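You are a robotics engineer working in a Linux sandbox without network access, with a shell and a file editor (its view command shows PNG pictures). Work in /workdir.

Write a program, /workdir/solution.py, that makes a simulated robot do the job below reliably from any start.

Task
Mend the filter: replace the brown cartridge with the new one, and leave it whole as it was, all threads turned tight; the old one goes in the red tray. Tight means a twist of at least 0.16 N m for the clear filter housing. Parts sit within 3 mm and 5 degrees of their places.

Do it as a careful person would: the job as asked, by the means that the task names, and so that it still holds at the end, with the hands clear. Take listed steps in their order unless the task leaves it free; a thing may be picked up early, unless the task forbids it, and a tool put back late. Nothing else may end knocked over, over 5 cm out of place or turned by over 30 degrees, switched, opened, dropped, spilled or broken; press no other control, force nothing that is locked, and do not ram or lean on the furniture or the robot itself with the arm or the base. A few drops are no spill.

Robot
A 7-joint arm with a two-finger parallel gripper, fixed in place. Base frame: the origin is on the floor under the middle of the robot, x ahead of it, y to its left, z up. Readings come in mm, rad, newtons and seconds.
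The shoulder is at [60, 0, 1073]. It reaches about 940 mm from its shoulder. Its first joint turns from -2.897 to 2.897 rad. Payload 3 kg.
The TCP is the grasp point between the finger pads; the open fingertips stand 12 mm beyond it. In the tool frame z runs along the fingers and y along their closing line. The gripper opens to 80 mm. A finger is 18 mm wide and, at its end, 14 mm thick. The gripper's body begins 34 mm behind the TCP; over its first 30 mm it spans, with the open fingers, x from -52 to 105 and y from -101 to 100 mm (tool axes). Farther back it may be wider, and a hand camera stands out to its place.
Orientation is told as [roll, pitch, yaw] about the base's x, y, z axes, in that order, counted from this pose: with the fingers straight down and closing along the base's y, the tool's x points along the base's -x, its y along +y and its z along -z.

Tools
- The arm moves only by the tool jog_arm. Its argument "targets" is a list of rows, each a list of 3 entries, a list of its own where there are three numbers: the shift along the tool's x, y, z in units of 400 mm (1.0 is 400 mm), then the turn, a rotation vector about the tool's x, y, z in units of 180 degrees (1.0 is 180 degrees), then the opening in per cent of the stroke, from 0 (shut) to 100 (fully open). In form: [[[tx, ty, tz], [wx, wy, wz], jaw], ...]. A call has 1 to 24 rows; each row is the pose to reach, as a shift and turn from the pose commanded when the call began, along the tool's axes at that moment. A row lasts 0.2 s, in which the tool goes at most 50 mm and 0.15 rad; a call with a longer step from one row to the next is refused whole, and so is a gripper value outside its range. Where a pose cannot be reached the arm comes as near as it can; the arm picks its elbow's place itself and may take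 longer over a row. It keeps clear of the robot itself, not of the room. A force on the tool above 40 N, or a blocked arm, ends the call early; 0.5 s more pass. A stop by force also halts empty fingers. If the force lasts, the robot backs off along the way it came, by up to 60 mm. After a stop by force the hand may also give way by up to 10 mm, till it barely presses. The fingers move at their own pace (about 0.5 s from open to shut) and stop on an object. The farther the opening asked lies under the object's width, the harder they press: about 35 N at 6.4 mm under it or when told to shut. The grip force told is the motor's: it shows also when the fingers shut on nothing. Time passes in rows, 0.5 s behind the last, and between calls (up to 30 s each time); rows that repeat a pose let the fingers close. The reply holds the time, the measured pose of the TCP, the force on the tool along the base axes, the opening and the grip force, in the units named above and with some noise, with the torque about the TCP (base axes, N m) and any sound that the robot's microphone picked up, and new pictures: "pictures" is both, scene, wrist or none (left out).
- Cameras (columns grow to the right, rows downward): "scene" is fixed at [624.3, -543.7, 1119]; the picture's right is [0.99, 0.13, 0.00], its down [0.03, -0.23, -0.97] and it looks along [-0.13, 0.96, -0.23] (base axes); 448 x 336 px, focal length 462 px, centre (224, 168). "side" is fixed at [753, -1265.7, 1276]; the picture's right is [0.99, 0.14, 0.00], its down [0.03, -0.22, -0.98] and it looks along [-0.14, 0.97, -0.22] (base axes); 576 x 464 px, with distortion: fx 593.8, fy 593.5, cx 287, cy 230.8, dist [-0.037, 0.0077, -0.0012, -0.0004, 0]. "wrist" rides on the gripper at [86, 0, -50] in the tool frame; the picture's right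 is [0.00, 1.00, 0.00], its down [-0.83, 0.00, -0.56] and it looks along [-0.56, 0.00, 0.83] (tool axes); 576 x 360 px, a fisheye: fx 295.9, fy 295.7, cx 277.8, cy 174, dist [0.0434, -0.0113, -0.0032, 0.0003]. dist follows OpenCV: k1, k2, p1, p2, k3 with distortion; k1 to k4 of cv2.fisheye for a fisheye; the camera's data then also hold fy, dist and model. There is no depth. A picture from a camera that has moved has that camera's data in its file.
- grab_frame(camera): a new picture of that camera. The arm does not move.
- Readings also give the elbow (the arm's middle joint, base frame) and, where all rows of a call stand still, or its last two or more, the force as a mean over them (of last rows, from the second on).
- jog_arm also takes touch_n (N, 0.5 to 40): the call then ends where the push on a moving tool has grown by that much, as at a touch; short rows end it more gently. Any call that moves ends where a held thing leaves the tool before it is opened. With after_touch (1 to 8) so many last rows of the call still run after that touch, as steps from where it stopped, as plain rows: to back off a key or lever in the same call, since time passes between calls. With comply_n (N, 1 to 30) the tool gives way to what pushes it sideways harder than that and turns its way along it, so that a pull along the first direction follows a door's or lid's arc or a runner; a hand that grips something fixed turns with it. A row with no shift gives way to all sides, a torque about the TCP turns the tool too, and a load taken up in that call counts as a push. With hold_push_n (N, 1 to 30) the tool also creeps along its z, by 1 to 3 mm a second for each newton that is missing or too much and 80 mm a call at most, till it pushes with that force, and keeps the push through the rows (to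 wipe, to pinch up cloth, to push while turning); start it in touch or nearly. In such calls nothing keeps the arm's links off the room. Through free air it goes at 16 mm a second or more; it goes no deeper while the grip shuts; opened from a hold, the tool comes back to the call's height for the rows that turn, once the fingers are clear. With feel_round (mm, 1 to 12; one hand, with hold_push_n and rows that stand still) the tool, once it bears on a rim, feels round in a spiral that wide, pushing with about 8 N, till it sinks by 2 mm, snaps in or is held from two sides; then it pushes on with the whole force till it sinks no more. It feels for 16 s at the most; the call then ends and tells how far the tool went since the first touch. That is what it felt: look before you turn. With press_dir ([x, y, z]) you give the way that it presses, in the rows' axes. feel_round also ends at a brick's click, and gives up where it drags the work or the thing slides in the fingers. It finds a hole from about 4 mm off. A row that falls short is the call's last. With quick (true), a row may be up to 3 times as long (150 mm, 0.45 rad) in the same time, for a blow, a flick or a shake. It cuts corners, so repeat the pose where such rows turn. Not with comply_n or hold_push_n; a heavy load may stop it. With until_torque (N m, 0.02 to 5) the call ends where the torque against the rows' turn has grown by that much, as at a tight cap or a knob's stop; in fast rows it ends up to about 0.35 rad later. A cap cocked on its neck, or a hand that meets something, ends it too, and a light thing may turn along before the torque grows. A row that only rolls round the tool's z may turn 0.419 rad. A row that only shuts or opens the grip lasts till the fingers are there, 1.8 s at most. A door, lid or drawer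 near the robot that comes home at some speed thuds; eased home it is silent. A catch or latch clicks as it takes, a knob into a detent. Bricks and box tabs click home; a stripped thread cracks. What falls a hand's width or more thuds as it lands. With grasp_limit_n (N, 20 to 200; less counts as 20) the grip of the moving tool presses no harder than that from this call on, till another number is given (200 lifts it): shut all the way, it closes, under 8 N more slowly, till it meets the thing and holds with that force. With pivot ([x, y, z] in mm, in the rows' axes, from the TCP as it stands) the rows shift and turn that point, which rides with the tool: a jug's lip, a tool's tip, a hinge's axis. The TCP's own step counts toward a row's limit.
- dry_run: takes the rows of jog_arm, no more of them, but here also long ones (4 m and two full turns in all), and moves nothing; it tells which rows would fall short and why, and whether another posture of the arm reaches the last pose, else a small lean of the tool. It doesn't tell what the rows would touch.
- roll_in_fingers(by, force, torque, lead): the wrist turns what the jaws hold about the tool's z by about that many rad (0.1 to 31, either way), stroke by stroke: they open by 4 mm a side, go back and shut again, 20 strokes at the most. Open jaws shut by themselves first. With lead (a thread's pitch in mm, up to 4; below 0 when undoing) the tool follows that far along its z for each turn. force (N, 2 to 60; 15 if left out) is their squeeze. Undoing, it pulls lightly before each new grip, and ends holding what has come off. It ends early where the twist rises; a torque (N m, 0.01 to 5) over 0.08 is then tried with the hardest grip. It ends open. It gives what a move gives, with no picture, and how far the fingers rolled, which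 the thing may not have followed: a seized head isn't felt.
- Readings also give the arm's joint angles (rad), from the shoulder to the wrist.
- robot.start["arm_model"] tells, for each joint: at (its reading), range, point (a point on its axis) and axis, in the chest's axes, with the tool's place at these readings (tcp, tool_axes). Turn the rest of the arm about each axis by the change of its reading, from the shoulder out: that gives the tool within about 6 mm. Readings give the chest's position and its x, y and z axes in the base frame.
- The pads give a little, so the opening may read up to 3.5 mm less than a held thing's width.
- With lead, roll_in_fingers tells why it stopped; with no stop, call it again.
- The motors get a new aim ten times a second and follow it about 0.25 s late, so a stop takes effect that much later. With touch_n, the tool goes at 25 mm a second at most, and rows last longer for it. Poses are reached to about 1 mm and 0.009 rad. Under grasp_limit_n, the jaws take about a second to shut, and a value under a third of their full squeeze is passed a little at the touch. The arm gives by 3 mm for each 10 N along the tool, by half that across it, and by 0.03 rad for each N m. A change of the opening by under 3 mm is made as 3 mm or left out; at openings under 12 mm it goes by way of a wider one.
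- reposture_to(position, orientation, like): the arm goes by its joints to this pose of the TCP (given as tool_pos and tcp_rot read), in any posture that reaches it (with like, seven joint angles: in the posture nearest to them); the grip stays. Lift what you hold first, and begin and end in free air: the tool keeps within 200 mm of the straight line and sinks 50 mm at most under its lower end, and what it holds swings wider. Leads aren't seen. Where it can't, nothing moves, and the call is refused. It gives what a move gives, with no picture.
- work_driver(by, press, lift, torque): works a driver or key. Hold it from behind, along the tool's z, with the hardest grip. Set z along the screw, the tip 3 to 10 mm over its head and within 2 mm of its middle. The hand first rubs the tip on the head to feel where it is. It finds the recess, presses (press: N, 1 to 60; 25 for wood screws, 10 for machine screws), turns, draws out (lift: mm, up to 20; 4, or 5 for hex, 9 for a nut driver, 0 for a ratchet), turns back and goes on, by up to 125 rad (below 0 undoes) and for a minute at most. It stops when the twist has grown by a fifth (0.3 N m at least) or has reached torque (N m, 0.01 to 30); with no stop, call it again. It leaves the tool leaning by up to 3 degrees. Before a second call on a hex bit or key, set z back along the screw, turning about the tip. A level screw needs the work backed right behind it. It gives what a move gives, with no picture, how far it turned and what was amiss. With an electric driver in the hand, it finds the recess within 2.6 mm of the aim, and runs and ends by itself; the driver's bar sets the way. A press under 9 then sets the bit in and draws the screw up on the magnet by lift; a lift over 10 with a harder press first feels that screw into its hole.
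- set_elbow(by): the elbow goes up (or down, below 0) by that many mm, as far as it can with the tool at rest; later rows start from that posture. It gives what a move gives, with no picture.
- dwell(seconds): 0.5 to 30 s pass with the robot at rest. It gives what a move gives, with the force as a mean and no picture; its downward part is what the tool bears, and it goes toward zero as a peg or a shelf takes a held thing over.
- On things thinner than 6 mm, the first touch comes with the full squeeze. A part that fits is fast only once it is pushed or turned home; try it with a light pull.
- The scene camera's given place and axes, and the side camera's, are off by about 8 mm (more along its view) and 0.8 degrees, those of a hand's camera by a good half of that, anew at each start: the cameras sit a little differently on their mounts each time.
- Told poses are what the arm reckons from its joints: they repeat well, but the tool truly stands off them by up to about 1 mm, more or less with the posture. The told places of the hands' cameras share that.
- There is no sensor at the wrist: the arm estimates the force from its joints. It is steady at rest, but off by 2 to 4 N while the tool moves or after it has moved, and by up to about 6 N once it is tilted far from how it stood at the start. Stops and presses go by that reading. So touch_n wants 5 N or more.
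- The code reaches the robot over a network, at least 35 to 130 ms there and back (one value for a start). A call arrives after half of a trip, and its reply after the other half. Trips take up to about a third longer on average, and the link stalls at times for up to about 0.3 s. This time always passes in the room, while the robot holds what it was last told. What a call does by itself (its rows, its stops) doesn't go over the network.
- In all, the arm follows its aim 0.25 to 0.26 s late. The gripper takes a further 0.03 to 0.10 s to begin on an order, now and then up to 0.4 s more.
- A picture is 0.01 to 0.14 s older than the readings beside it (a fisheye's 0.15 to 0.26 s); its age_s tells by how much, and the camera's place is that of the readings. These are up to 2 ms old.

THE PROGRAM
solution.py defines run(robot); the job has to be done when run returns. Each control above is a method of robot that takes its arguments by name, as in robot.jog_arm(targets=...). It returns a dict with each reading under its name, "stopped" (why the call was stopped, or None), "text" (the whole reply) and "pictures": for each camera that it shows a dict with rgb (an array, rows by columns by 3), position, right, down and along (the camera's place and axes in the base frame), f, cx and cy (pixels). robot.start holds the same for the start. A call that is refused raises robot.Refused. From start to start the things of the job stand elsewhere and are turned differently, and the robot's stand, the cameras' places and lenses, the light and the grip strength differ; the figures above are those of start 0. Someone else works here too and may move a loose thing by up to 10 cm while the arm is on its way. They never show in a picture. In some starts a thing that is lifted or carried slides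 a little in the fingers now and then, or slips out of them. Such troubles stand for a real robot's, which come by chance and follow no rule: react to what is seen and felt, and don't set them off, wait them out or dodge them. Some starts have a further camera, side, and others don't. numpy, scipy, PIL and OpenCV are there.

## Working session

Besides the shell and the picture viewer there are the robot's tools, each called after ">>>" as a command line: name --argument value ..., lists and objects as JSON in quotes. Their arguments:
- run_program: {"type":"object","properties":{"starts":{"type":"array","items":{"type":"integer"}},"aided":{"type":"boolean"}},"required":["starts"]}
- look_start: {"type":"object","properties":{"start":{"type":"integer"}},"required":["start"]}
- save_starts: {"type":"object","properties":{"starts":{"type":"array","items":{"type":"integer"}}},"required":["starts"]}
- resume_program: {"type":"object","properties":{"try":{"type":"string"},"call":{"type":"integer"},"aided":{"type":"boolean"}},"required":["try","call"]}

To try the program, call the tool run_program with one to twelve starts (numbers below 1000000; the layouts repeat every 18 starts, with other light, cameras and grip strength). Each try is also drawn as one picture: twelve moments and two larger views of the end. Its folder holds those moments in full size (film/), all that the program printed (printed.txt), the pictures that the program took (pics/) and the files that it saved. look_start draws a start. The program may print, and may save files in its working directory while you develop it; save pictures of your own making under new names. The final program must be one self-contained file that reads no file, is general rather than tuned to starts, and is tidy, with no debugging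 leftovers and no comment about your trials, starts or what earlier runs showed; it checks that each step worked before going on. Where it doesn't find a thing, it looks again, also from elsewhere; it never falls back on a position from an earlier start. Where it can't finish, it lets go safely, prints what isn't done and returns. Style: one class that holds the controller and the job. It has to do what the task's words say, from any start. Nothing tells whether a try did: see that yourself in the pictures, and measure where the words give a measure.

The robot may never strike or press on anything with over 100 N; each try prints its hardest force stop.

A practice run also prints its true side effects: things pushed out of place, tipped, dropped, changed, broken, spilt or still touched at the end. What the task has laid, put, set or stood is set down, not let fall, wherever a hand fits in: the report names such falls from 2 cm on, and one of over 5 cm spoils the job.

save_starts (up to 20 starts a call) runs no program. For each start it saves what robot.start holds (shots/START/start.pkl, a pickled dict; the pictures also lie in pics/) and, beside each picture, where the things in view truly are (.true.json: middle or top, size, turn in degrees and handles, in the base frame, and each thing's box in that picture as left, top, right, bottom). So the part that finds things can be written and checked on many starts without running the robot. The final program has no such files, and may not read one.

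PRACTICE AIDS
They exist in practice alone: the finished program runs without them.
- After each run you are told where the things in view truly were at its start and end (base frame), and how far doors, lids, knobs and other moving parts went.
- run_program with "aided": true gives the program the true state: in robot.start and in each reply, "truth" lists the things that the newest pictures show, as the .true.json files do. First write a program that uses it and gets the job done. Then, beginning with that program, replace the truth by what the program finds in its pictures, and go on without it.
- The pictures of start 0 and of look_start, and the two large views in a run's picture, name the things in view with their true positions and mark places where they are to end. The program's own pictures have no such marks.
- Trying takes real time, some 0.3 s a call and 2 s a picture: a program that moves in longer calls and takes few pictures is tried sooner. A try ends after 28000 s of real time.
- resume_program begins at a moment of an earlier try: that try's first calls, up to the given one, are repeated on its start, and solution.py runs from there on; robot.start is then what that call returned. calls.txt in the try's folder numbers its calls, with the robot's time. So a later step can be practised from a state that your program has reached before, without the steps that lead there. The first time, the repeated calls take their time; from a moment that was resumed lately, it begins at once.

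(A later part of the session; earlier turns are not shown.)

```bash
cd /workdir && cat src/b_vision.py src/c_find.py
```

```text
# ---------------------------------------------------------------- geometry

def unit(v):
    return v / (np.linalg.norm(v, axis=-1, keepdims=True) + 1e-9)


def dot(a, b):
    return np.einsum("...i,...i->...", a, b)


def ramp(x, low, high):
    return np.clip((x - low) / (high - low), 0.0, 1.0)


def flat(heading):
    """The level unit vector(s) of a heading."""
    return np.stack([np.cos(heading), np.sin(heading), np.zeros_like(heading)], -1)


def heading_of(v):
    return float(np.arctan2(v[1], v[0]))


def thing(name, base, axis=UP, score=0.0):
    return SimpleNamespace(name=name, shape=SHAPES[name], base=np.array(base, float), axis=np.array(axis, float),
                           score=score)


def half_length(shape):
    """How far a thing's middle lies from its base, along its axis."""
    return 0.0 if isinstance(shape, Plate) else shape[-1].high / 2


def middle_of(item):
    return item.base + half_length(item.shape) * item.axis


def stands(item):
    """Whether a thing stands on one of its ends."""
    return abs(item.axis[2]) > 0.97


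def distance_to(item, points):
    """How far points lie from a round thing."""
    offset = points - middle_of(item)
    height = offset @ item.axis
    radius = np.sqrt(np.maximum(dot(offset, offset) - height ** 2, 0))
    return np.hypot(np.maximum(radius - item.shape[0].radius, 0), np.maximum(abs(height) - half_length(item.shape), 0))


def ring_about(axis, count):
    """Unit vectors, evenly spread, at right angles to an axis."""
    side, angles = unit(np.cross(axis, [0.1, 0.2, 1.0])), np.arange(count)[:, None] * 2 * np.pi / count
    return np.cos(angles) * side + np.sin(angles) * np.cross(axis, side)


def moved(item, freedom, amounts):
    """Bases and axes of a thing after it went by `amounts` along the rows of `freedom` (shift, change of axis).

    A round thing swings about its middle."""
    change = amounts @ freedom
    axis = unit(item.axis + change[..., 3:])
    return item.base + change[..., :3] + half_length(item.shape) * (item.axis - axis), axis


def freedom_of(item, across, height=0.3):
    """The ways in which a thing at rest may be off, one row for each, scaled by how much."""
    rows = [[across, 0, 0, 0, 0, 0], [0, across, 0, 0, 0, 0], [0, 0, height, 0, 0, 0]]
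    if not stands(item):
        side = unit(np.cross(UP, item.axis))
        if isinstance(item.shape, Plate):
            rows.append([0, 0, 0, *(side * 2 * across / item.shape.length)])
        else:
            rows[2][2] = max(height, across / 2)
            rows += [[0, 0, 0, *(side * across / 40)], [0, 0, 0, *(np.cross(item.axis, side) * across / 70)]]
    return np.array(rows, float)


# ---------------------------------------------------------------- pictures

def mounted(view, mount):
    """Place and axes of a view's camera, corrected by the six numbers of its mount."""
    return view.told_eye + view.told_axes @ mount[:3], view.told_axes @ Rotation.from_rotvec(mount[3:]).as_matrix()


def project(view, points, camera=None):
    eye, axes = camera or (view.eye, view.axes)
    local = (points - eye) @ axes
    radius = np.hypot(local[..., 0], local[..., 1]) + 1e-9
    angle = np.minimum(np.arctan2(radius, local[..., 2]), 1.4)
    if view.fisheye:
        k, square = view.dist, angle * angle
        spread = angle * (1 + square * (k[0] + square * (k[1] + square * (k[2] + square * k[3]))))
    else:
        slope = np.tan(angle)
        square = np.minimum(slope * slope, 1.0)
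        spread = slope * (1 + square * (view.dist[0] + square * view.dist[1]))
    return local[..., :2] * (spread / radius)[..., None] * view.focal + view.centre


def sample(image, pixels):
    """Interpolated values of a picture at any array of pixels; 0 outside of it."""
    count = pixels.size // 2
    grid = np.zeros((count // 1000 + 1, 1000, 2), np.float32)
    grid.reshape(-1, 2)[:count] = pixels.reshape(-1, 2)
    values = cv2.remap(image, grid, None, cv2.INTER_LINEAR)
    return values.reshape(-1, *image.shape[2:])[:count].reshape(pixels.shape[:-1] + image.shape[2:])


def tones_of(rgb):
    """Lightness, red against blue, and green against both; all as logarithms."""
    red, green, blue = np.moveaxis(np.log(rgb + 8.0), -1, 0)
    return np.stack([(red + green + blue) / 3, red - blue, green - (red + blue) / 2], -1).astype(np.float32)


def colour_maps(tones, cast):
    """For each colour's name, how well every pixel fits it (0 to 1), given the camera's colour cast."""
    warm, green = tones[..., 1] - cast[0], tones[..., 2] - cast[1]
    light = np.exp(tones[..., 0] - np.percentile(tones[::4, ::4, 0], 75))
    red = ramp(-green, 0.08, 0.18) * ramp(warm, 0.2, 0.4)
    grey = ramp(warm, -0.28, -0.14) * ramp(warm, 0.36, 0.18)
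    dull = ramp(abs(warm) * light, 0.3, 0.17) * ramp(green, -0.4, -0.25)
    return {
        "red": red,
        "blue": ramp(warm, -0.08, -0.22),
        "wood": ramp(warm, 0.1, 0.25) * (1 - red) * ramp(light, 0.1, 0.2),
        "grey": grey * ramp(light, 0.15, 0.3),
        "white": ramp(abs(warm), 0.25, 0.12) * ramp(light, 0.4, 0.6),
        "pale": ramp(warm, -0.28, -0.14) * ramp(warm, 0.55, 0.35) * ramp(light, 0.08, 0.2),
        "black": dull * ramp(light, 0.85, 0.5),
        "olive": dull * ramp(light, 1.5, 1.1) * ramp(warm, -0.28, -0.14),
        "brown": ramp(warm, 0.05, 0.25) * ramp(light, 0.9, 0.6) * ramp(green, -0.4, -0.25),
        "clear": np.ones_like(warm),
    }


def view_of(picture, cast=(0.0, 0.0), mount=None):
    """A picture with its camera and colour maps. `usable` marks the pixels that show the table's side."""
    rgb = cv2.GaussianBlur(np.asarray(picture["rgb"], np.float32), (0, 0), 0.7)
    usable = np.zeros(rgb.shape[:2], np.float32)
    usable[3:-3, 3:-3] = 1
    view = SimpleNamespace(
        rgb=rgb, tones=tones_of(rgb), usable=usable, contrasts=(0.04, 0.25), fisheye=picture.get("model") == "fisheye",
        told_eye=np.array(picture["position"], float),
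        told_axes=np.array([picture["right"], picture["down"], picture["along"]], float).T,
        focal=np.array([picture["f"], picture.get("fy", picture["f"])]),
        centre=np.array([picture["cx"], picture["cy"]]) - 0.5, dist=picture.get("dist", (0, 0)))
    view.colours = colour_maps(view.tones, cast)
    view.eye, view.axes = mounted(view, np.zeros(6) if mount is None else mount)
    return view


def mask_hand(view, position, rotation, opening):
    """Takes the fingers and the gripper's body out of a wrist view."""
    for side in (-1, 1):
        for section in zip(FINGER, FINGER[1:]):
            corners = np.array([[x, side * (opening / 2 + y), z] for z, *ys in section for y in ys for x in (-11, 11)])
            hull = cv2.convexHull(np.int32(project(view, position + corners @ rotation.T).round()))
            cv2.fillConvexPoly(view.usable, hull, 0)
    rows, columns = np.indices(view.usable.shape)
    view.usable[rows > view.centre[1] + 178 - 40 * ((columns - view.centre[0]) / view.focal[0]) ** 2] = 0


# ---------------------------------------------------------------- outlines

def plate_outline(plate, base, axis, eye, count):
    along = axis[:, None]
    across = np.cos(plate.lean) * np.cross(UP, along) + np.sin(plate.lean) * UP
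    steps = np.linspace(-0.42, 0.42, 2 * count)[:, None]
    points, normals = [], []
    for out, reach, run, span in ((along, plate.length, across, plate.width), (across, plate.width, along, plate.length)):
        for sign in (-1, 1):
            edge = base[:, None] + sign * reach / 2 * out + steps * span * run
            wall_in_view = dot(eye - edge, sign * out) > 0
            points.append(edge - plate.height * wall_in_view[..., None] * UP)
            normals.append(np.broadcast_to(sign * out, edge.shape))
    points = np.concatenate(points, 1)
    return [(plate.colour, points, np.concatenate(normals, 1), np.full(points.shape[:2], plate.width / 2))]


def round_outline(pieces, base, axis, eye, count):
    base, axis = base[:, None], axis[:, None]
    eye_height = dot(eye - base, axis)[..., None]
    towards = eye - base - eye_height * axis
    distance = np.linalg.norm(towards, axis=-1, keepdims=True) + 1e-6
    towards = towards / distance
    aside = np.cross(axis, towards)
    parts = []
    for piece in pieces:
        tangent = np.arccos(np.minimum(piece.radius / distance, 1.0))
        length = piece.high - piece.low
        slant = distance / np.hypot(distance, eye_height - piece.low - length / 2)
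        points, normals, depths = [], [], []
        rungs = max(1, round(count * length / 60))
        heights = np.tile(piece.low + length * (np.arange(rungs) + 0.5) / rungs, 2)[:, None]
        radial = np.cos(tangent) * towards + np.repeat([-1, 1], rungs)[:, None] * np.sin(tangent) * aside
        points.append(base + heights * axis + piece.radius * radial)
        normals.append(radial)
        depths.append(np.broadcast_to(piece.radius * (slant[..., 0] > 0.15), radial.shape[:2]))
        face_in_view = [eye_height < piece.low, eye_height > piece.high]
        faces = sum(seen for seen, end in zip(face_in_view, piece.ends) if end not in (None, JOINT))
        depth = (length * slant / 2 + faces * piece.radius * np.sqrt(1 - slant ** 2))[..., 0]
        steps = np.linspace(-0.88, 0.88, round(count * (1.5 + piece.radius / 30)))[:, None]
        for sign, height, end, seen in zip((-1, 1), (piece.low, piece.high), piece.ends, face_in_view):
            if end is None:
                continue
            bevel = 0.0 if end == JOINT else end
            angle = np.where(seen & (end != JOINT), np.pi + steps * (np.pi - tangent), steps * tangent)
            radial = np.cos(angle) * towards + np.sin(angle) * aside
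            rim = base + (height - sign * bevel) * axis + (piece.radius - bevel) * radial
            normal = unit(np.cross(np.cross(axis, radial), rim - eye))
            outwards = sign * axis + (radial if end != JOINT else 0.0)
            normal *= np.sign(dot(normal, outwards))[..., None]
            points.append(rim + bevel * normal)
            normals.append(normal)
            depths.append(np.broadcast_to(depth, rim.shape[:2]))
        parts.append((piece.colour, *(np.concatenate(values, 1) for values in (points, normals, depths))))
    return parts


def outline(shape, base, axis, eye, count):
    """For many poses of a shape, piece by piece: its colour, points on its outline as seen from `eye`, the outward
    normals there, and how far inwards one stays on the piece (0 where the thing hides itself)."""
    if isinstance(shape, Plate):
        return plate_outline(shape, base, axis, eye, count)
    parts = round_outline(shape, base, axis, eye, count)
    for piece, (_, points, _, depth) in zip(shape, parts):
        others = [other for other in shape if other is not piece]
        depth[hidden(points, eye, others, base[:, None], axis[:, None])] = 0
    return parts


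def hidden(points, eye, pieces, base, axis):
    """Which points lie behind one of these opaque pieces."""
    height, rise = dot(points - base, axis), dot(eye - points, axis)
    rise = np.where(abs(rise) < 1e-6, 1e-6, rise)
    start, run = points - base - height[..., None] * axis, eye - points - rise[..., None] * axis
    a, b, c = dot(run, run) + 1e-9, dot(start, run), dot(start, start)
    behind = np.zeros(height.shape, bool)
    for piece in pieces:
        if piece.colour != "clear":
            first, last = (piece.low + 0.3 - height) / rise, (piece.high - 0.3 - height) / rise
            first, last = np.maximum(np.minimum(first, last), 0), np.minimum(np.maximum(first, last), 1)
            nearest = np.minimum(np.maximum(-b / a, first), last)
            behind |= (first < last) & (c + nearest * (2 * b + nearest * a) < (piece.radius - 0.3) ** 2)
    return behind


def in_sight(view, points, blockers):
    seen = sample(view.usable, project(view, points)) > 0.99
    for blocker in blockers:
        seen &= ~hidden(points, view.eye, blocker.shape, blocker.base, blocker.axis)
    return seen


def likeness(shape, base, axis, views, gap, blockers=(), count=3):
    """For many poses, how well (0 to 1) the views show the shape: each piece is to have its colour just inside its
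    outline, and another one `gap` outside."""
    support, weight, whole = 0.0, 0.0, 0.0
    for view in views:
        supports, weights = [], []
        for colour, points, normals, depth in outline(shape, base, axis, view.eye, count):
            inner = project(view, points - np.minimum(gap, depth)[..., None] * normals)
            outer = project(view, points + gap * normals)
            counts = np.minimum(depth / gap, 1) * (0.3 if colour == "clear" else 1.0)
            whole = whole + counts.sum(1) / len(views)
            counts *= in_sight(view, points, blockers) * (sample(view.usable, outer) > 0.99)
            contrast = np.linalg.norm((sample(view.tones, inner) - sample(view.tones, outer)) * (0.6, 1, 2), axis=-1)
            supports.append((counts * sample(view.colours[colour], inner) * ramp(contrast, *view.contrasts)).sum(1))
            weights.append(counts.sum(1))
        support, weight = support + np.array(supports), weight + np.array(weights)
    shares = np.sqrt(weight)
    agreement = np.exp((shares * np.log(0.03 + 0.97 * support / (weight + 1e-6))).sum(0) / (shares.sum(0) + 1e-6))
    return agreement * ramp(weight.sum(0) / whole, 0.1, 0.6)


def climb(item, freedom, views, gaps, blockers=(), tries=120):
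    """The likest pose near a thing's own, by a search that narrows along with `gaps`."""
    chance = np.random.default_rng(0)
    best, reach = np.zeros(len(freedom)), 1.0
    for gap in gaps:
        amounts = best + reach * chance.normal(size=(tries, len(freedom))) * chance.uniform(0.2, 1.2, (tries, 1))
        amounts[0] = best
        scores = likeness(item.shape, *moved(item, freedom, amounts), views, gap, blockers)
        scores *= np.exp(-0.004 * (amounts ** 2).sum(1))
        best, reach = amounts[np.argmax(scores)], reach * 0.62
    return thing(item.name, *moved(item, freedom, best), scores.max())


def track(item, freedom, views, blockers=()):
    """The likest pose near a thing's own; looks three times as far if there is no good match close by."""
    near = climb(item, freedom, views, (5, 4, 3, 2.5), blockers)
    if near.score > 0.7:
        return near
    far = climb(item, 3 * freedom, views, (9, 7, 6, 5, 4, 3, 2.5), blockers, 300)
    return far if far.score > near.score + 0.1 else near


def edges_near(item, view, reach, blockers):
    """Points of a thing's outline, their normals in the picture, the edges found within `reach` pixels of them,
    and how far each is to be trusted."""
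    offsets = np.arange(-reach - 2, reach + 2.1, 0.5)
    found = []
    for colour, points, normals, depth in outline(item.shape, item.base[None], item.axis[None], view.eye, 12):
        keep = (depth[0] > 0.8) & in_sight(view, points[0], blockers)
        if colour == "clear" or not keep.any():
            continue
        points = points[0][keep]
        pixels = project(view, points)
        normals = unit(project(view, points + 0.2 * normals[0][keep]) - pixels)
        lines = pixels[:, None] + offsets[:, None] * normals[:, None]
        profile, fits = sample(view.rgb, lines), sample(view.colours[colour], lines)
        slope = np.linalg.norm(profile[:, 3:-1] - profile[:, 1:-3], axis=-1) / (profile.mean((1, 2))[:, None] + 30)
        peaks = (slope[:, 1:-1] >= slope[:, :-2]) & (slope[:, 1:-1] > slope[:, 2:])
        merit = np.sqrt(slope[:, 1:-1]) * (0.2 + fits[:, :-6]) * np.exp(-(offsets[3:-3] / reach) ** 2) * peaks
        rows, best = np.arange(len(points)), merit.argmax(1)
        before, peak, after = (slope[rows, best + k] for k in range(3))
        shift = offsets[3:-3][best] + 0.25 * np.clip((after - before) / (2 * peak - before - after + 1e-9), -1, 1)
        trust = ramp(peak, 0.04, 0.3) * (merit[rows, best] > 0) * (sample(view.usable, lines).min(1) > 0.99)
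        if isinstance(item.shape, Plate):
            trust *= fits[rows, best]
        found.append((points, normals, pixels + shift[:, None] * normals, trust))
    return [np.concatenate(values) for values in zip(*found)]


def fit(items, freedoms, views, blockers=(), mount=None, reaches=(4, 3, 2)):
    """Fits things to the edges in the views, by least squares. With `mount`, the wrist camera's mount is fitted
    along with them. Returns the things and the mount."""
    bounds = np.cumsum([0] + [len(freedom) for freedom in freedoms])
    mount_play = np.array([4.0, 4.0, 7.0, 0.008, 0.008, 0.008])

    def placed(x):
        return [thing(item.name, *moved(item, freedom, x[a:b]), item.score)
                for item, freedom, a, b in zip(items, freedoms, bounds, bounds[1:])]

    def cameras(x):
        return [(view.eye, view.axes) if mount is None else mounted(view, x[-6:] * mount_play) for view in views]

    def misfits(x, now, matches):
        new, camera, values = placed(x), cameras(x), [x]
        swings = [Rotation.from_rotvec(np.cross(old.axis, item.axis)).as_matrix() for old, item in zip(now, new)]
        for i, j, points, normals, edges, trust in matches:
            points = new[i].base + (points - now[i].base) @ swings[i].T
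            off = dot(project(views[j], points, camera[j]) - edges, normals) / 0.7
            values.append(trust * np.sign(off) * np.sqrt(np.log1p(off ** 2)))
        return np.concatenate(values)

    x = np.concatenate([np.zeros(bounds[-1]), [] if mount is None else mount / mount_play])
    for reach in reaches:
        now, matches = placed(x), []
        for i, item in enumerate(now):
            others = [other for other in (*now, *blockers) if other is not item and not isinstance(other.shape, Plate)]
            for j, view in enumerate(views):
                edges = edges_near(item, view, reach, others)
                if edges:
                    matches.append((i, j, *edges))
        x = least_squares(misfits, x, args=(now, matches), max_nfev=12).x
        for view, camera in zip(views, cameras(x)):
            view.eye, view.axes = camera
    return placed(x), None if mount is None else x[-6:] * mount_play


# ---------------------------------------------------------------- searching

def grid(centre, radius, step):
    """A level square grid of points."""
    steps = np.arange(-radius, radius + 1, step)
    return centre + np.stack(np.broadcast_arrays(steps[None], steps[:, None], 0.0), -1)


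def beyond(plate, points):
    """How far points lie outside the rim of a level flat thing; below 0 inside."""
    offset = points - plate.base
    return np.maximum(abs(offset @ plate.axis) - plate.shape.length / 2,
                      abs(offset @ np.cross(UP, plate.axis)) - plate.shape.width / 2)


def colours_at(views, points, *colours, doubt=0.01):
    """How well the points show each of the colours, on average over the views that hold them."""
    total, count = 0.0, doubt
    for view in views:
        pixels = project(view, points)
        seen = sample(view.usable, pixels)
        total = total + seen * np.array([sample(view.colours[colour], pixels) for colour in colours])
        count = count + seen
    return total / count


def locate_mat(views, centre, radius, heights):
    """The place that looks most like the mat: a blue patch of its size with some red on it and bare table around."""
    step, best, stencils = 20, thing("mat", centre), []
    for axis in flat(np.arange(0, np.pi, np.pi / 24)):
        outside = beyond(thing("mat", np.zeros(3), axis), grid(0.0, 360, step))
        masks = ramp(-outside, -10, 10), ramp(outside, -10, 10) * (outside < 50)
        stencils.append((axis, *(np.float32(mask / mask.sum()) for mask in masks)))
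    for height in heights:
        points = grid(np.array([*centre[:2], height]), radius, step)
        blue, red, wood = np.float32(colours_at(views, points, "blue", "red", "wood", doubt=0.3))
        for axis, inside, around in stencils:
            blue_share, red_share = cv2.filter2D(blue, -1, inside), np.minimum(cv2.filter2D(red, -1, inside), 0.15)
            scores = (blue_share + red_share) * cv2.filter2D(wood, -1, around) * (0.25 + 5 * red_share)
            if scores.max() > best.score:
                best = thing("mat", points.reshape(-1, 3)[scores.argmax()], axis, scores.max())
    return best


def cast_of(view, mat):
    """The camera's colour cast, from the colours of the mat and of the table around it."""
    points = grid(mat.base, 340, 12)
    pixels, outside = project(view, points), beyond(mat, points)
    tones, seen = sample(view.tones, pixels)[..., 1:], sample(view.usable, pixels) > 0.99
    inside, around = tones[seen & (outside < -10)], tones[seen & (outside > 10) & (outside < 60)]
    return (np.median(inside[inside[:, 0] < np.median(inside[:, 0])], 0) + np.median(around, 0)) / 2 - (0.07, 0.04)


def table_edges(views, mat):
    """The sides of the table top around the mat, as rows (outward normal, offset)."""
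    points = grid(mat.base - MAT_THICKNESS * UP, 600, 10)
    bare = np.uint8(colours_at(views, points, "wood", "blue").sum(0) > 0.7)
    _, labels = cv2.connectedComponents(cv2.morphologyEx(bare, cv2.MORPH_OPEN, np.ones((4, 4))))
    around_mat = np.unique(labels[beyond(mat, points) < 40])
    return ConvexHull(points[np.isin(labels, around_mat[around_mat > 0])][:, :2]).equations


def spout_of(views, foot):
    """Points along the spout, from the foot's base: where the views show neither table nor mat nor tray."""
    spouts = SPOUT @ Rotation.from_rotvec(np.arange(0, 2 * np.pi, 0.02)[:, None] * UP).as_matrix()
    background = [colours_at(views, foot.base + spouts[:, 5:] * (scale, scale, 1) - 3 * UP, "wood", "blue", "red").sum(0)
                  for scale in (0.85, 1.0, 1.15)]
    return spouts[(np.minimum(background[0], background[2]) - background[1]).mean(1).argmax()]


def search(name, spots, views, blockers=()):
    """The likest pose of a thing that rests on one of the spots, standing or lying."""
    shape = SHAPES[name]
    if isinstance(shape, Plate):
        gap, colour = shape.width / 12, shape.colour
        ways = [(shape.height + np.sin(shape.lean) * shape.width / 2, axis) for axis in flat(np.arange(36) * np.pi / 18)]
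    else:
        gap, colour = 7.0, shape[1].colour if name in (NEW, OLD) else "clear"
        ways = [(half_length(shape), UP)]
        if name in SEAT:
            ways += [(shape[0].radius, axis) for axis in flat(np.arange(14) * np.pi / 14)]
    middles = np.concatenate([spots + height * UP for height, _ in ways])
    axes = np.repeat([axis for _, axis in ways], len(spots), 0)
    likely = colours_at(views, middles, colour)[0] > 0.3
    for blocker in blockers:
        likely &= distance_to(blocker, middles) > 10
    middles, axes = middles[likely], axes[likely]
    bases, scores = middles - half_length(shape) * axes, np.zeros(len(middles))
    for start in range(0, len(bases), 2000):
        rows = slice(start, start + 2000)
        scores[rows] = likeness(shape, bases[rows], axes[rows], views, gap, blockers, 2)
    found = [thing(name, spots[0])]
    while len(found) < 8 and scores.any():
        best = scores.argmax()
        item = thing(name, bases[best], axes[best])
        freedom = freedom_of(item, gap * 0.7, 8.0 if name in SEAT and not stands(item) else 0.3)
        item = climb(item, freedom, views, gap * np.array([1, 0.8, 0.6, 0.5, 0.43]), blockers)
        item.score *= np.linalg.norm((spots - middle_of(item))[:, :2], axis=1).min() < 3 * gap
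        found.append(item)
        scores[(np.linalg.norm(middles - middles[best], axis=1) < 4 * gap) & (abs(axes @ axes[best]) > 0.8)] = 0
    return max(found, key=lambda item: item.score)


def shows_opening(item, face, view):
    """Whether the end face of a round thing, with its middle at `face`, is the open one: there the housing lets light
    through its black collar, and a cartridge has a dark bore."""
    def lightness(percentile, *radii):
        points = face + np.multiply.outer(radii, ring_about(item.axis, 16))
        return np.percentile(sample(view.tones[..., 0], project(view, points)), percentile)

    if item.name == HOUSING:
        return lightness(50, 6) > lightness(20, 18, 22, 25) + 0.9
    return lightness(15, 3, 5.5) < lightness(25, 14) - 0.19
```

```bash
cd /workdir && ls dev runs | head -150 && cat dev/land.py dev/slips.py dev/p5.py dev/plan.py dev/hook.py dev/fault.py
```

```text
dev:
appr.py
base.py
build.sh
c.png
cam.py
e1.py
e10.py
e11.py
e12.py
e13.py
e2.py
e3.py
e4.py
e5.py
e6.py
e7.py
e8.py
e9.py
ed1.py
ed2.py
ed3.py
ends.py
exp1.py
fault.py
fp.py
gb.py
held.pkl
heldset.py
hook.py
ih1.txt
inhand.py
land.py
lib.py
m.png
m1.png
m_hou.png
m_new.png
m_scene0.png
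m_scene1.png
m_wrist0.png
m_wrist1.png
mat2.py
matchk.py
mc.py
mont.py
moves.py
p2.py
p3.py
p4.py
p5.py
park.py
plan.py
roller.py
show.py
slips.py
stats.py
sub.py
t1.py
t2.py
t3.pkl
t3.py
t4.pkl
t4.py
t5.py
t6.pkl
t6.py
t7.py
t8.py
t9.py
truth.json
z1.py

runs:
003_start6
004_start0
005_start0
006_start0
007_start0
008_start0
009_start0
010_start0
011_start0
012_start0
013_start13
014_start13
015_start13
016_start13
017_start1
017_start10
017_start13
017_start14
017_start2
017_start3
017_start4
017_start5
017_start6
017_start7
017_start8
017_start9
018_start1
018_start6
019_start1
019_start6
020_start0
020_start13
020_start2
020_start3
020_start4
020_start9
021_start4
022_start9
023_start10
023_start11
023_start12
023_start14
023_start15
023_start16
023_start2
023_start3
023_start5
023_start7
023_start8
023_start9
024_start100
024_start101
024_start102
024_start103
024_start104
024_start105
024_start106
024_start107
024_start108
024_start109
024_start17
024_start8
025_start110
025_start111
025_start112
025_start113
025_start114
025_start115
025_start116
025_start117
025_start118
025_start119
025_start120
025_start17
026_start110
026_start111
import re,glob,sys,numpy as np
for f in sorted(glob.glob('runs/0*_start*/trace.txt')):
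    run=f.split('/')[1]
    if int(run[:3])<int(sys.argv[1]): continue
    L=open(f).read().split('\n'); foot=None
    for i,l in enumerate(L):
        m=re.search(r'mount.*true \[([^\]]*)\] tilt \S+ yaw (\S+)',l)
        if m: foot=np.array(eval(m.group(1))); yaw=np.radians(float(m.group(2)))
        m=re.match(r'!! Setback: the (.*) slipped',l)
        if m and foot is not None:
            name=m.group(1); u=np.array([np.cos(yaw),np.sin(yaw),0]); v=np.cross([0,0,1],u)
            p=[q for q in L[:i] if re.match(r'\s+#\d+ t',q)][-1]; p=np.array(eval(re.search(r'\[([^\]]*)\]',p).group(1)))
            for q in L[i:]:
                k=re.search(r'note \S+ \S+ %s .*true \[([^\]]*)\] tilt (\S+) yaw (\S+)'%name,q)
                if k:
                    t=np.array(eval(k.group(1)))
                    print('%-13s %-6s from u%5.0f v%5.0f z%5.0f  to u%5.0f v%5.0f z%4.0f tilt %s'%(run,name[:5],(p-foot)@u,(p-foot)@v,p[2],(t-foot)@u,(t-foot)@v,t[2],k.group(2))); break
import re,glob,os,sys
rows=[]
for f in sorted(glob.glob('runs/0*_start*/trace.txt')):
    L=open(f).read().split('\n'); run=f.split('/')[1]
    if int(run[:3])<int(sys.argv[1]): continue
    out=[];cur=None;t=0;name=None
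    for l in L:
        m=re.match(r'\s+#(\d+) t([\d.]+) ',l)
        if m: t=float(m.group(2))
        if l.startswith('> approach'): name=l.split()[2]
        if l.startswith('> carry'): cur=[name,t,None]; out.append(cur)
        if cur and 'left the tool' in l and cur[2] is None: cur[2]='OUT%.0f'%(t-cur[1])
        if cur and l.startswith('!! DROP'): cur[2]='forced'
        if cur and l.startswith('   held') and cur[2] is None:
            a,b=l.split('->'); 
            if a.split(']')[0].split('[')[1].split()!=b.split(']')[0].split('[')[1].split(): cur[2]='slid'
    if any(c[2] and c[2]!='forced' for c in out): print(run, ' '.join('%s:%s'%(c[0][0],c[2] or 'ok') for c in out))
    rows.append(out)
print(len(rows))
from plan import *
import time
def last(run,name):
    L=load(run); ks=[k for k,l in enumerate(L) if name in l['things']]; return mender(run,ks[-1])
for run,name in (('031_start201',HOUSING),('031_start203',HOUSING),('031_start207',HOUSING),('031_start153',NEW)):
    m=last(run,name); F=m.things['foot'].base; u=m.things['mat'].axis; u=u*np.sign(u@(m.things['tray'].base-F)); v=np.cross(UP,u)
    uv=lambda p:np.array([(p-F)@u,(p-F)@v]).round()
    for k in range(14):
        it=m.things[name]; t=time.time()
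        if m.takeable(it): print(run,'takeable'); break
        step=m.way_out(it)
        if step is None: print(run,'no way',time.time()-t); break
        pr,st=strokes_on(it,step); c=m.cost(pr,name,opening=0.)+m.cost(pr+st,name,opening=0.)
        print(run,uv(middle_of(it)),uv(F+step),c.min().round(1),pr[c.argmin()].round(2),'%.1fs'%(time.time()-t))
        m.things[name]=thing(name,it.base+step,it.axis)
from lib import *
for f in ('d_plan','e_robot'): exec(compile(open(f'/workdir/src/{f}.py').read(),f,'exec'))
class R: start={'tool_pos':[417,0,1118],'tcp_rot':[0,0,0],'joint angles':[0]*7,'grip_width':80}
def mender(run,k):
    L=load(run); l=L[k]; m=FilterMender(R())
    m.things={n:thing(n,*p) for n,p in l['things'].items()}; m.edges=l['edges']; m.calibrated=True
    vs=[mkview(q,l['cast'],l['mount']) for q in L[:6]]
    m.spout=spout_of(vs,m.things['foot'])
    return m


# ======== dev logging
import pickle, time, traceback
np.set_printoptions(precision=2, suppress=True, linewidth=200)
LOG = []
LINES = []
def P(*a):
    LINES.append(' '.join(str(x) for x in a))
class Spy:
    def __init__(s, robot):
        s.r = robot; s.start = robot.start; s.Refused = robot.Refused; s.n = 0; s.last = robot.start; s.truth = {}
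    def __getattr__(s, k):
        f = getattr(s.r, k)
        def g(**kw):
            r = f(**kw); s.n += 1
            for t in r.get('truth', []):
                if 'centre' in t: s.truth[t['name']] = t
            if k == 'grab_frame':
                LOG.append(dict(pictures=r['pictures'], truth=r.get('truth', []), n=s.n, arm={q: s.last[q] for q in ('tool_pos', 'tcp_rot', 'grip_width')}, cast=s.m.cast, mount=s.m.mount.copy(), edges=s.m.edges, held=s.m.held and (s.m.held.name, s.m.held.base, s.m.held.axis), things={q: (i.base.copy(), i.axis.copy()) for q, i in s.m.things.items()}))
                P('  #%d pic %d' % (s.n, len(LOG) - 1))
            elif k == 'dry_run':
                P('  #%d dry' % s.n, {q: v for q, v in r.items() if q != 'truth'})
            else:
                s.last = r
                o = {q: v for q, v in kw.items() if q != 'targets'}
                P('  #%d t%.1f n%d' % (s.n, r['clock'], len(kw.get('targets', []))), o or '', r['tool_pos'], r['tcp_rot'], 'F', r['contact_force'], 'Tz', r['ft_torque'][2], 'w', r['grip_width'], 'q', np.array(r['joint angles']), 'elb', np.round(r['elbow']), (r['stopped'] or '')[:(200 if 'feel_round' in kw else 60)], r.get('heard') or '')
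            return r
        return g
def desc(i):
    return '%s %s %s %.2f' % (i.name, middle_of(i), i.axis, i.score) if i else 'None'
_track = track
def track(item, *a, **k):
    r = _track(item, *a, **k); track.last = r; return r
class Dev(FilterMender):
    def tru(s, name):
        for k, t in s.robot.truth.items():
            if name.split()[0] in k and 'centre' in t: return 'true %s tilt %s yaw %s' % (t['centre'], t.get('tilt'), t.get('yaw'))
        return ''
    def note(s, item, views, least):
        ok = super().note(item, views, least)
        P('   note', ok, 'p%d' % (len(LOG) - 1), desc(s.things.get(item.name) if ok else item), s.tru(item.name)); return ok
    def measure_held(s, view):
        b = s.held; super().measure_held(view)
        P('   held', 'p%d' % (len(LOG) - 1), b.name, b.base, b.axis, '->', s.held.base, s.held.axis, middle_of(in_room(s.held, *s.measured())), s.tru(b.name))
    def feel_top(s, item):
        h = super().feel_top(item); P('   top', h, 'seen', item.base[2] + 161); return h
    def lower(s, goal):
        h = super().lower(goal); P('   lowered %.1f' % h); return h
def _trace(k):
    def g(s, *a, **kw):
        P('>', k, *[round(x, 2) if isinstance(x, float) else x for x in a if isinstance(x, (str, float))], 'cpu %.0f' % time.process_time())
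        r = getattr(FilterMender, k)(s, *a, **kw)
        if k == 'get_bearings': P('   mount', s.mount[:3], np.degrees(s.mount[3:]), 'foot', s.things['foot'].base, s.tru('housing'))
        if k == 'tell_ends': P('   ends', desc(s.things[a[0]]), s.tru(a[0]))
        return r
    setattr(Dev, k, g)
for _k in ('get_bearings', 'stand_up', 'take_housing_off', 'bin_old', 'fit_part', 'screw_housing_on', 'review', 'approach', 'carry', 'tell_ends', 'free_hand', 'locate', 'shove', 'make_room'):
    _trace(_k)
_print = print
def print(*a):
    P('!!', *a); _print(*a)
def run(robot):
    spy = Spy(robot); m = Dev(spy); spy.m = m
    try:
        m.mend()
    except Exception:
        P(traceback.format_exc()); _print(traceback.format_exc()[-700:])
    open('trace.txt', 'w').write('\n'.join(LINES) + '\n')
    pickle.dump(LOG, open('log.pkl', 'wb'))
    _print('END t=%.0f calls=%d pics=%d cpu=%.0f' % (spy.last['clock'], spy.n, len(LOG), time.process_time()))


# ======== dev fault injection
class Faulty(Dev):
    def __init__(s, robot):
        super().__init__(robot)
        rng = np.random.default_rng(int(np.asarray(robot.start['pictures']['wrist']['rgb']).sum()))
        s.rng = rng
        kind = KINDS[rng.integers(len(KINDS))]
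        s.fault = (kind, int(rng.integers(5, 34 if 'housing' in kind else 22))); s.rows = 0; s.phase = None
        print('FAULT', s.fault)
    def take_housing_off(s):
        s.phase = 'housing off'; s.shift(HOUSING, 'filter'); return super().take_housing_off()
    def bin_old(s):
        s.phase = 'old'; s.shift('tray', 'tray'); return super().bin_old()
    def fit_part(s, name):
        s.phase = 'new' if name == NEW else 'housing on'
        s.shift(name, name); s.shift('foot', 'foot ' + name); return super().fit_part(name)
    def shift(s, name, key):
        if s.fault and s.fault[0] == 'move ' + key:
            s.fault = None; d = s.rng.uniform(40, 100) * flat(s.rng.uniform(0, 6.28))
            names = [name] if 'f' not in key[0] else ['foot'] + [n for n in SEAT if s.seated(n)]
            for n in names: s.things[n].base = s.things[n].base + d
            print('SHIFTED', names, d)
    def jog(s, shifts, turns, **o):
        if s.fault and s.fault[0] == s.phase and s.held and not o and np.abs(shifts[-1]).max() > 8:
            s.rows += len(shifts)
            if s.rows > s.fault[1]:
                k = max(1, len(shifts) - (s.rows - s.fault[1])); s.fault = None
                super().jog(shifts[:k], turns[:k])
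                print('DROP', s.held.name, in_room(s.held, *s.measured()).base - s.things['foot'].base)
                s.robot.jog_arm(targets=[[[0, 0, 0], [0, 0, 0], 100]] * 3)
                s.stay(4)
        return super().jog(shifts, turns, **o)
Dev = Faulty
```

```bash
cd /workdir && python3 dev/land.py 23; echo; python3 dev/slips.py 23; ls runs | tail -70 | tr '\n' ' '
```

```text
023_start14   new c  from u -228 v  -63 z  845  to u -260 v  -65 z 757 tilt 91
023_start14   new c  from u -218 v  -28 z  844  to u -230 v  -23 z 789 tilt 0
025_start110  brown  from u   23 v    1 z  903  to u   83 v   47 z 769 tilt 104
025_start111  housi  from u  -84 v   -7 z  995  to u -173 v  200 z 759 tilt 90
025_start112  brown  from u   95 v   -0 z  880  to u   95 v    2 z 789 tilt 0
025_start113  housi  from u  -84 v  -83 z  888  to u -351 v -349 z  29 tilt 90
025_start114  new c  from u -155 v  -10 z  855  to u -151 v   -9 z 789 tilt 0
025_start115  new c  from u -153 v  -31 z  880  to u -152 v  -33 z 789 tilt 0
025_start116  new c  from u -155 v   42 z  877  to u -155 v   43 z 789 tilt 0
025_start117  new c  from u -103 v   25 z  862  to u -102 v   24 z 789 tilt 0
025_start118  housi  from u  -79 v   25 z  962  to u -175 v   31 z 767 tilt 90
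025_start119  housi  from u  269 v  -37 z  941  to u  342 v  -54 z 763 tilt 93
025_start120  housi  from u    0 v   -1 z  981  to u   -1 v   -1 z 839 tilt 0
025_start120  housi  from u  -10 v  -14 z 1026  to u   -1 v   -1 z 839 tilt 0
025_start17   brown  from u   34 v   -0 z  903  to u  105 v  -18 z 785 tilt 85
025_start17   new c  from u -173 v   80 z  852  to u -103 v  142 z 750 tilt 90
026_start110  brown  from u   23 v    2 z  903  to u   84 v   49 z 764 tilt 97
026_start111  housi  from u  -80 v   17 z  995  to u -174 v   47 z 767 tilt 90
026_start118  housi  from u  -78 v   19 z  962  to u -171 v   42 z 767 tilt 90
026_start121  housi  from u  -83 v  -14 z  926  to u  107 v -151 z  29 tilt 90
026_start121  new c  from u -179 v  -28 z  850  to u -207 v  -11 z 758 tilt 90
026_start121  new c  from u -169 v  -32 z  835  to u -165 v  -33 z 758 tilt 90
026_start121  new c  from u -181 v  -42 z  827  to u -197 v  -47 z 758 tilt 90
026_start121  new c  from u -226 v  -50 z  808  to u -197 v  -47 z 758 tilt 90
026_start122  housi  from u -105 v   33 z  904  to u -106 v   31 z 807 tilt 0
026_start123  housi  from u  -71 v    7 z 1018  to u -163 v  -16 z 767 tilt 90
026_start124  housi  from u -115 v   29 z  896  to u -115 v   31 z 807 tilt 0
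026_start125  new c  from u  -97 v   45 z  861  to u  -98 v   48 z 789 tilt 0
026_start126  housi  from u  -25 v   -2 z 1027  to u -260 v   34 z 766 tilt 90
026_start127  housi  from u -260 v  -41 z  897  to u -260 v  -41 z 807 tilt 0
026_start17   brown  from u   34 v   -1 z  903  to u  105 v   -8 z 784 tilt 85
027_start139  new c  from u -232 v  -61 z  851  to u -641 v -680 z  20 tilt 90
027_start153  new c  from u -139 v  111 z  786  to u -175 v  154 z 750 tilt 90
027_start153  new c  from u -180 v   67 z  790  to u -202 v   66 z 758 tilt 90
027_start153  new c  from u -205 v   14 z  851  to u -235 v    5 z 758 tilt 90
027_start153  new c  from u -209 v    3 z  849  to u -231 v   28 z 758 tilt 90
027_start153  housi  from u   -0 v    1 z 1027  to u    0 v    0 z 839 tilt 0
027_start171  new c  from u -141 v  109 z  790  to u -149 v  138 z 754 tilt 95
027_start171  new c  from u -165 v   78 z  793  to u -118 v  183 z 750 tilt 90
031_start139  new c  from u -268 v -173 z  795  to u -262 v -145 z 750 tilt 90
031_start153  new c  from u -170 v   47 z  834  to u -144 v  115 z 755 tilt 96
031_start153  new c  from u -166 v   68 z  793  to u  -90 v  180 z 750 tilt 90
031_start171  new c  from u -347 v  -37 z  850  to u -392 v  -39 z 750 tilt 90
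031_start201  housi  from u -113 v   26 z  900  to u  -93 v  192 z 759 tilt 90
031_start203  housi  from u  -75 v   27 z  987  to u  -37 v  100 z 765 tilt 92
031_start207  new c  from u -180 v   34 z  851  to u -202 v   77 z 757 tilt 91
031_start207  housi  from u -327 v  -23 z  896  to u -328 v  -24 z 799 tilt 0
031_start207  housi  from u -192 v  -14 z  900  to u -190 v  197 z 759 tilt 90

023_start10 h:ok h:ok h:ok b:ok n:ok h:slid
023_start14 n:OUT10 n:OUT10 h:ok b:ok n:ok h:ok
023_start16 h:ok b:ok n:slid h:ok
025_start110 h:ok b:forced b:slid b:ok b:ok n:ok h:ok
025_start120 h:forced h:OUT3 h:ok b:ok n:ok h:ok
025_start17 h:ok b:forced b:ok n:OUT2
026_start110 h:ok b:forced b:slid n:ok h:ok
026_start118 h:forced b:ok n:ok h:slid h:ok h:ok
026_start121 n:ok h:forced n:ok n:OUT11 n:ok n:OUT8 n:OUT5 n:OUT2 n:ok b:ok n:ok
027_start139 n:OUT10
027_start153 n:OUT2 n:OUT5 n:slid n:OUT10 n:OUT9 n:slid n:ok h:OUT3 h:ok b:ok n:ok h:ok
027_start171 n:OUT2 n:OUT4
031_start139 n:OUT2 n:ok h:ok b:ok n:ok h:ok
031_start153 n:slid n:OUT16 n:OUT4 h:ok b:ok
031_start171 h:ok b:ok n:ok n:OUT9 n:slid n:ok n:ok h:ok
031_start201 h:ok b:ok n:ok h:OUT4
031_start203 h:ok b:ok n:ok h:OUT6
031_start207 n:ok n:OUT12 n:ok n:ok h:ok b:ok n:ok h:OUT2 h:OUT4
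83
024_start101 024_start102 024_start103 024_start104 024_start105 024_start106 024_start107 024_start108 024_start109 024_start17 024_start8 025_start110 025_start111 025_start112 025_start113 025_start114 025_start115 025_start116 025_start117 025_start118 025_start119 025_start120 025_start17 026_start110 026_start111 026_start113 026_start118 026_start121 026_start122 026_start123 026_start124 026_start125 026_start126 026_start127 026_start17 027_start132 027_start135 027_start139 027_start140 027_start150 027_start153 027_start157 027_start158 027_start168 027_start171 027_start175 027_start176 028_start135 028_start140 028_start150 028_start157 028_start168 029_start135 029_start140 029_start150 029_start157 030_start140 030_start157 031_start139 031_start153 031_start171 031_start200 031_start201 031_start202 031_start203 031_start204 031_start205 031_start206 031_start207 031_start208 
```

```bash
cd /workdir && for s in 201 203 207 153; do echo "=== $s"; grep -v "^  #" runs/031_start$s/trace.txt | cut -c1-170 | grep -E "^(>|!!)" | head -40; done
```

```text
=== 201
> get_bearings cpu 0
> locate leaflet cpu 3
> locate leaflet cpu 6
> locate tray cpu 6
> locate new cartridge cpu 7
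> tell_ends new cartridge cpu 11
> take_housing_off cpu 11
> approach housing cpu 13
> carry cpu 13
> bin_old cpu 14
> approach brown cartridge cpu 14
> carry tray cpu 14
> fit_part new cartridge cpu 15
> approach new cartridge cpu 15
> carry foot cpu 15
> fit_part housing cpu 15
> approach housing cpu 16
> carry foot cpu 16
!! Setback: the housing slipped out of the fingers.
> review cpu 16
> locate housing cpu 16
> tell_ends housing cpu 24
> fit_part housing cpu 24
> stand_up housing cpu 24
> make_room housing cpu 25
> roll_out housing cpu 25
!! Setback: the hand could not take the housing where it lay.
> review cpu 25
> fit_part housing cpu 25
> stand_up housing cpu 25
> make_room housing cpu 26
> roll_out housing cpu 26
!! Setback: the hand could not take the housing where it lay.
> review cpu 26
> fit_part housing cpu 27
> stand_up housing cpu 27
> make_room housing cpu 28
> roll_out housing cpu 28
!! Setback: the hand could not take the housing where it lay.
> review cpu 28
=== 203
> get_bearings cpu 1
> locate leaflet cpu 4
> locate leaflet cpu 7
> locate tray cpu 7
> locate new cartridge cpu 8
> tell_ends new cartridge cpu 12
> take_housing_off cpu 12
> approach housing cpu 15
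> carry cpu 15
> bin_old cpu 16
> approach brown cartridge cpu 16
> carry tray cpu 16
> fit_part new cartridge cpu 16
> approach new cartridge cpu 17
> carry foot cpu 17
> fit_part housing cpu 18
> approach housing cpu 18
> carry foot cpu 18
!! Setback: the housing slipped out of the fingers.
> review cpu 18
> locate housing cpu 18
> tell_ends housing cpu 25
> fit_part housing cpu 25
> stand_up housing cpu 25
> make_room housing cpu 26
> roll_out housing cpu 26
!! Setback: the hand could not take the housing where it lay.
> review cpu 26
> fit_part housing cpu 27
> stand_up housing cpu 27
> make_room housing cpu 27
> roll_out housing cpu 27
!! Setback: the hand could not take the housing where it lay.
> review cpu 27
> fit_part housing cpu 28
> stand_up housing cpu 28
> make_room housing cpu 29
> roll_out housing cpu 29
!! Setback: the hand could not take the housing where it lay.
> review cpu 29
=== 207
> get_bearings cpu 0
> locate leaflet cpu 3
> locate leaflet cpu 6
> locate tray cpu 7
> locate new cartridge cpu 7
> tell_ends new cartridge cpu 10
> stand_up new cartridge cpu 10
> approach new cartridge cpu 12
> carry cpu 12
> stand_up new cartridge cpu 13
> approach new cartridge cpu 13
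> carry cpu 13
!! Setback: the new cartridge slipped out of the fingers.
> review cpu 14
> locate new cartridge cpu 14
> tell_ends new cartridge cpu 17
> stand_up new cartridge cpu 17
> approach new cartridge cpu 19
> carry cpu 19
> stand_up new cartridge cpu 19
> approach new cartridge cpu 20
> carry cpu 20
> take_housing_off cpu 21
> approach housing cpu 23
> carry cpu 24
> bin_old cpu 24
> approach brown cartridge cpu 25
> carry tray cpu 25
> fit_part new cartridge cpu 25
> approach new cartridge cpu 25
> carry foot cpu 26
> fit_part housing cpu 26
> approach housing cpu 26
> carry foot cpu 26
!! Setback: the housing slipped out of the fingers.
> review cpu 27
> locate housing cpu 27
> tell_ends housing cpu 34
> fit_part housing cpu 34
> approach housing cpu 34
=== 153
> get_bearings cpu 1
> locate leaflet cpu 3
> locate leaflet cpu 6
> locate tray cpu 7
> locate new cartridge cpu 7
> tell_ends new cartridge cpu 10
> stand_up new cartridge cpu 11
> approach new cartridge cpu 12
> carry cpu 12
> stand_up new cartridge cpu 13
> approach new cartridge cpu 14
> carry cpu 14
!! Setback: the new cartridge slipped out of the fingers.
> review cpu 14
> locate new cartridge cpu 15
> tell_ends new cartridge cpu 18
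> stand_up new cartridge cpu 18
> approach new cartridge cpu 20
> carry cpu 20
!! Setback: the new cartridge slipped out of the fingers.
> review cpu 20
> locate new cartridge cpu 21
> tell_ends new cartridge cpu 24
> take_housing_off cpu 24
> approach housing cpu 24
> carry cpu 25
> bin_old cpu 25
> approach brown cartridge cpu 25
> carry tray cpu 26
> fit_part new cartridge cpu 26
> stand_up new cartridge cpu 26
> make_room new cartridge cpu 31
> roll_out new cartridge cpu 31
!! Setback: the hand could not take the new cartridge where it lay.
> review cpu 32
> fit_part new cartridge cpu 32
> stand_up new cartridge cpu 32
> make_room new cartridge cpu 38
> roll_out new cartridge cpu 38
!! Setback: the hand could not take the new cartridge where it lay.
```

```bash
cd /workdir && ls runs/031_start203 runs/031_start203/pics | head -40; cat dev/show.py; python3 dev/p5.py
```

```text
runs/031_start203:
calls.txt
film
film.png
log.pkl
pics
printed.txt
solution.py
trace.txt

runs/031_start203/pics:
000_scene.json
000_scene.png
000_side.json
000_side.png
000_wrist.json
000_wrist.png
004_wrist.json
004_wrist.png
007_wrist.json
007_wrist.png
011_wrist.json
011_wrist.png
015_wrist.json
015_wrist.png
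020_wrist.json
020_wrist.png
024_wrist.json
024_wrist.png
034_wrist.json
034_wrist.png
038_wrist.json
038_wrist.png
043_wrist.json
043_wrist.png
088_wrist.json
088_wrist.png
096_wrist.json
096_wrist.png
101_wrist.json
from lib import *
run=sys.argv[1]; L=load(run); ims=[]
for k in sys.argv[2:]:
    l=L[int(k)]; v=mkview(l,l['cast'],l['mount'])
    items=[thing(n,*p) for n,p in l['things'].items() if n not in('mat','leaflet') and not(l['held'] and l['held'][0]==n)]
    if l['held']:
        a=l['arm']; R=Rotation.from_euler('xyz',a['tcp_rot']).as_matrix()@DOWN
        items.append(thing(l['held'][0],a['tool_pos']+R@l['held'][1],R@l['held'][2]))
    im=draw(v,items,1.5,mask=False); cv2.putText(im,'p'+k,(5,25),0,0.8,(0,255,255),2); ims.append(im)
while len(ims)%2: ims.append(0*ims[0])
cv2.imwrite('/workdir/dev/m.png',np.vstack([np.hstack(ims[i:i+2]) for i in range(0,len(ims),2)]))
031_start201 [-93. 194.] [-26.  -1.] inf [681.21 637.94 799.3   -0.7    0.  ] 0.1s
031_start201 [-119.  193.] [  1. -26.] inf [671.24 665.37 799.39  -0.67   0.  ] 0.1s
031_start201 [-119.  167.] [  1. -26.] 2.9 [634.43 663.15 802.19   0.58   0.7 ] 0.2s
031_start201 [-118.  141.] [-26.  -1.] 1.2 [626.8  618.48 802.28   0.83   0.6 ] 0.2s
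031_start201 [-144.  140.] [  1. -26.] 1.4 [616.93 645.79 802.38   0.61   0.6 ] 0.2s
031_start201 [-143.  114.] [  1. -26.] 0.9 [582.17 645.85 801.94   0.86   0.45] 0.2s
031_start201 [-143.   88.] [  1. -26.] 0.6 [565.63 628.55 801.34   0.86   0.3 ] 0.2s
031_start201 takeable
031_start203 no way 0.029917240142822266
031_start207 [-188.  174.] [  3. -26.] 1.6 [522.81 721.11 803.72   1.03   0.6 ] 0.1s
031_start207 [-185.  148.] [  3. -26.] 0.9 [488.07 718.71 803.29   1.03   0.45] 0.2s
031_start207 [-183.  122.] [  3. -26.] 0.6 [472.6  700.42 802.7    1.04   0.3 ] 0.2s
031_start207 takeable
031_start153 no way 1.028421401977539
```

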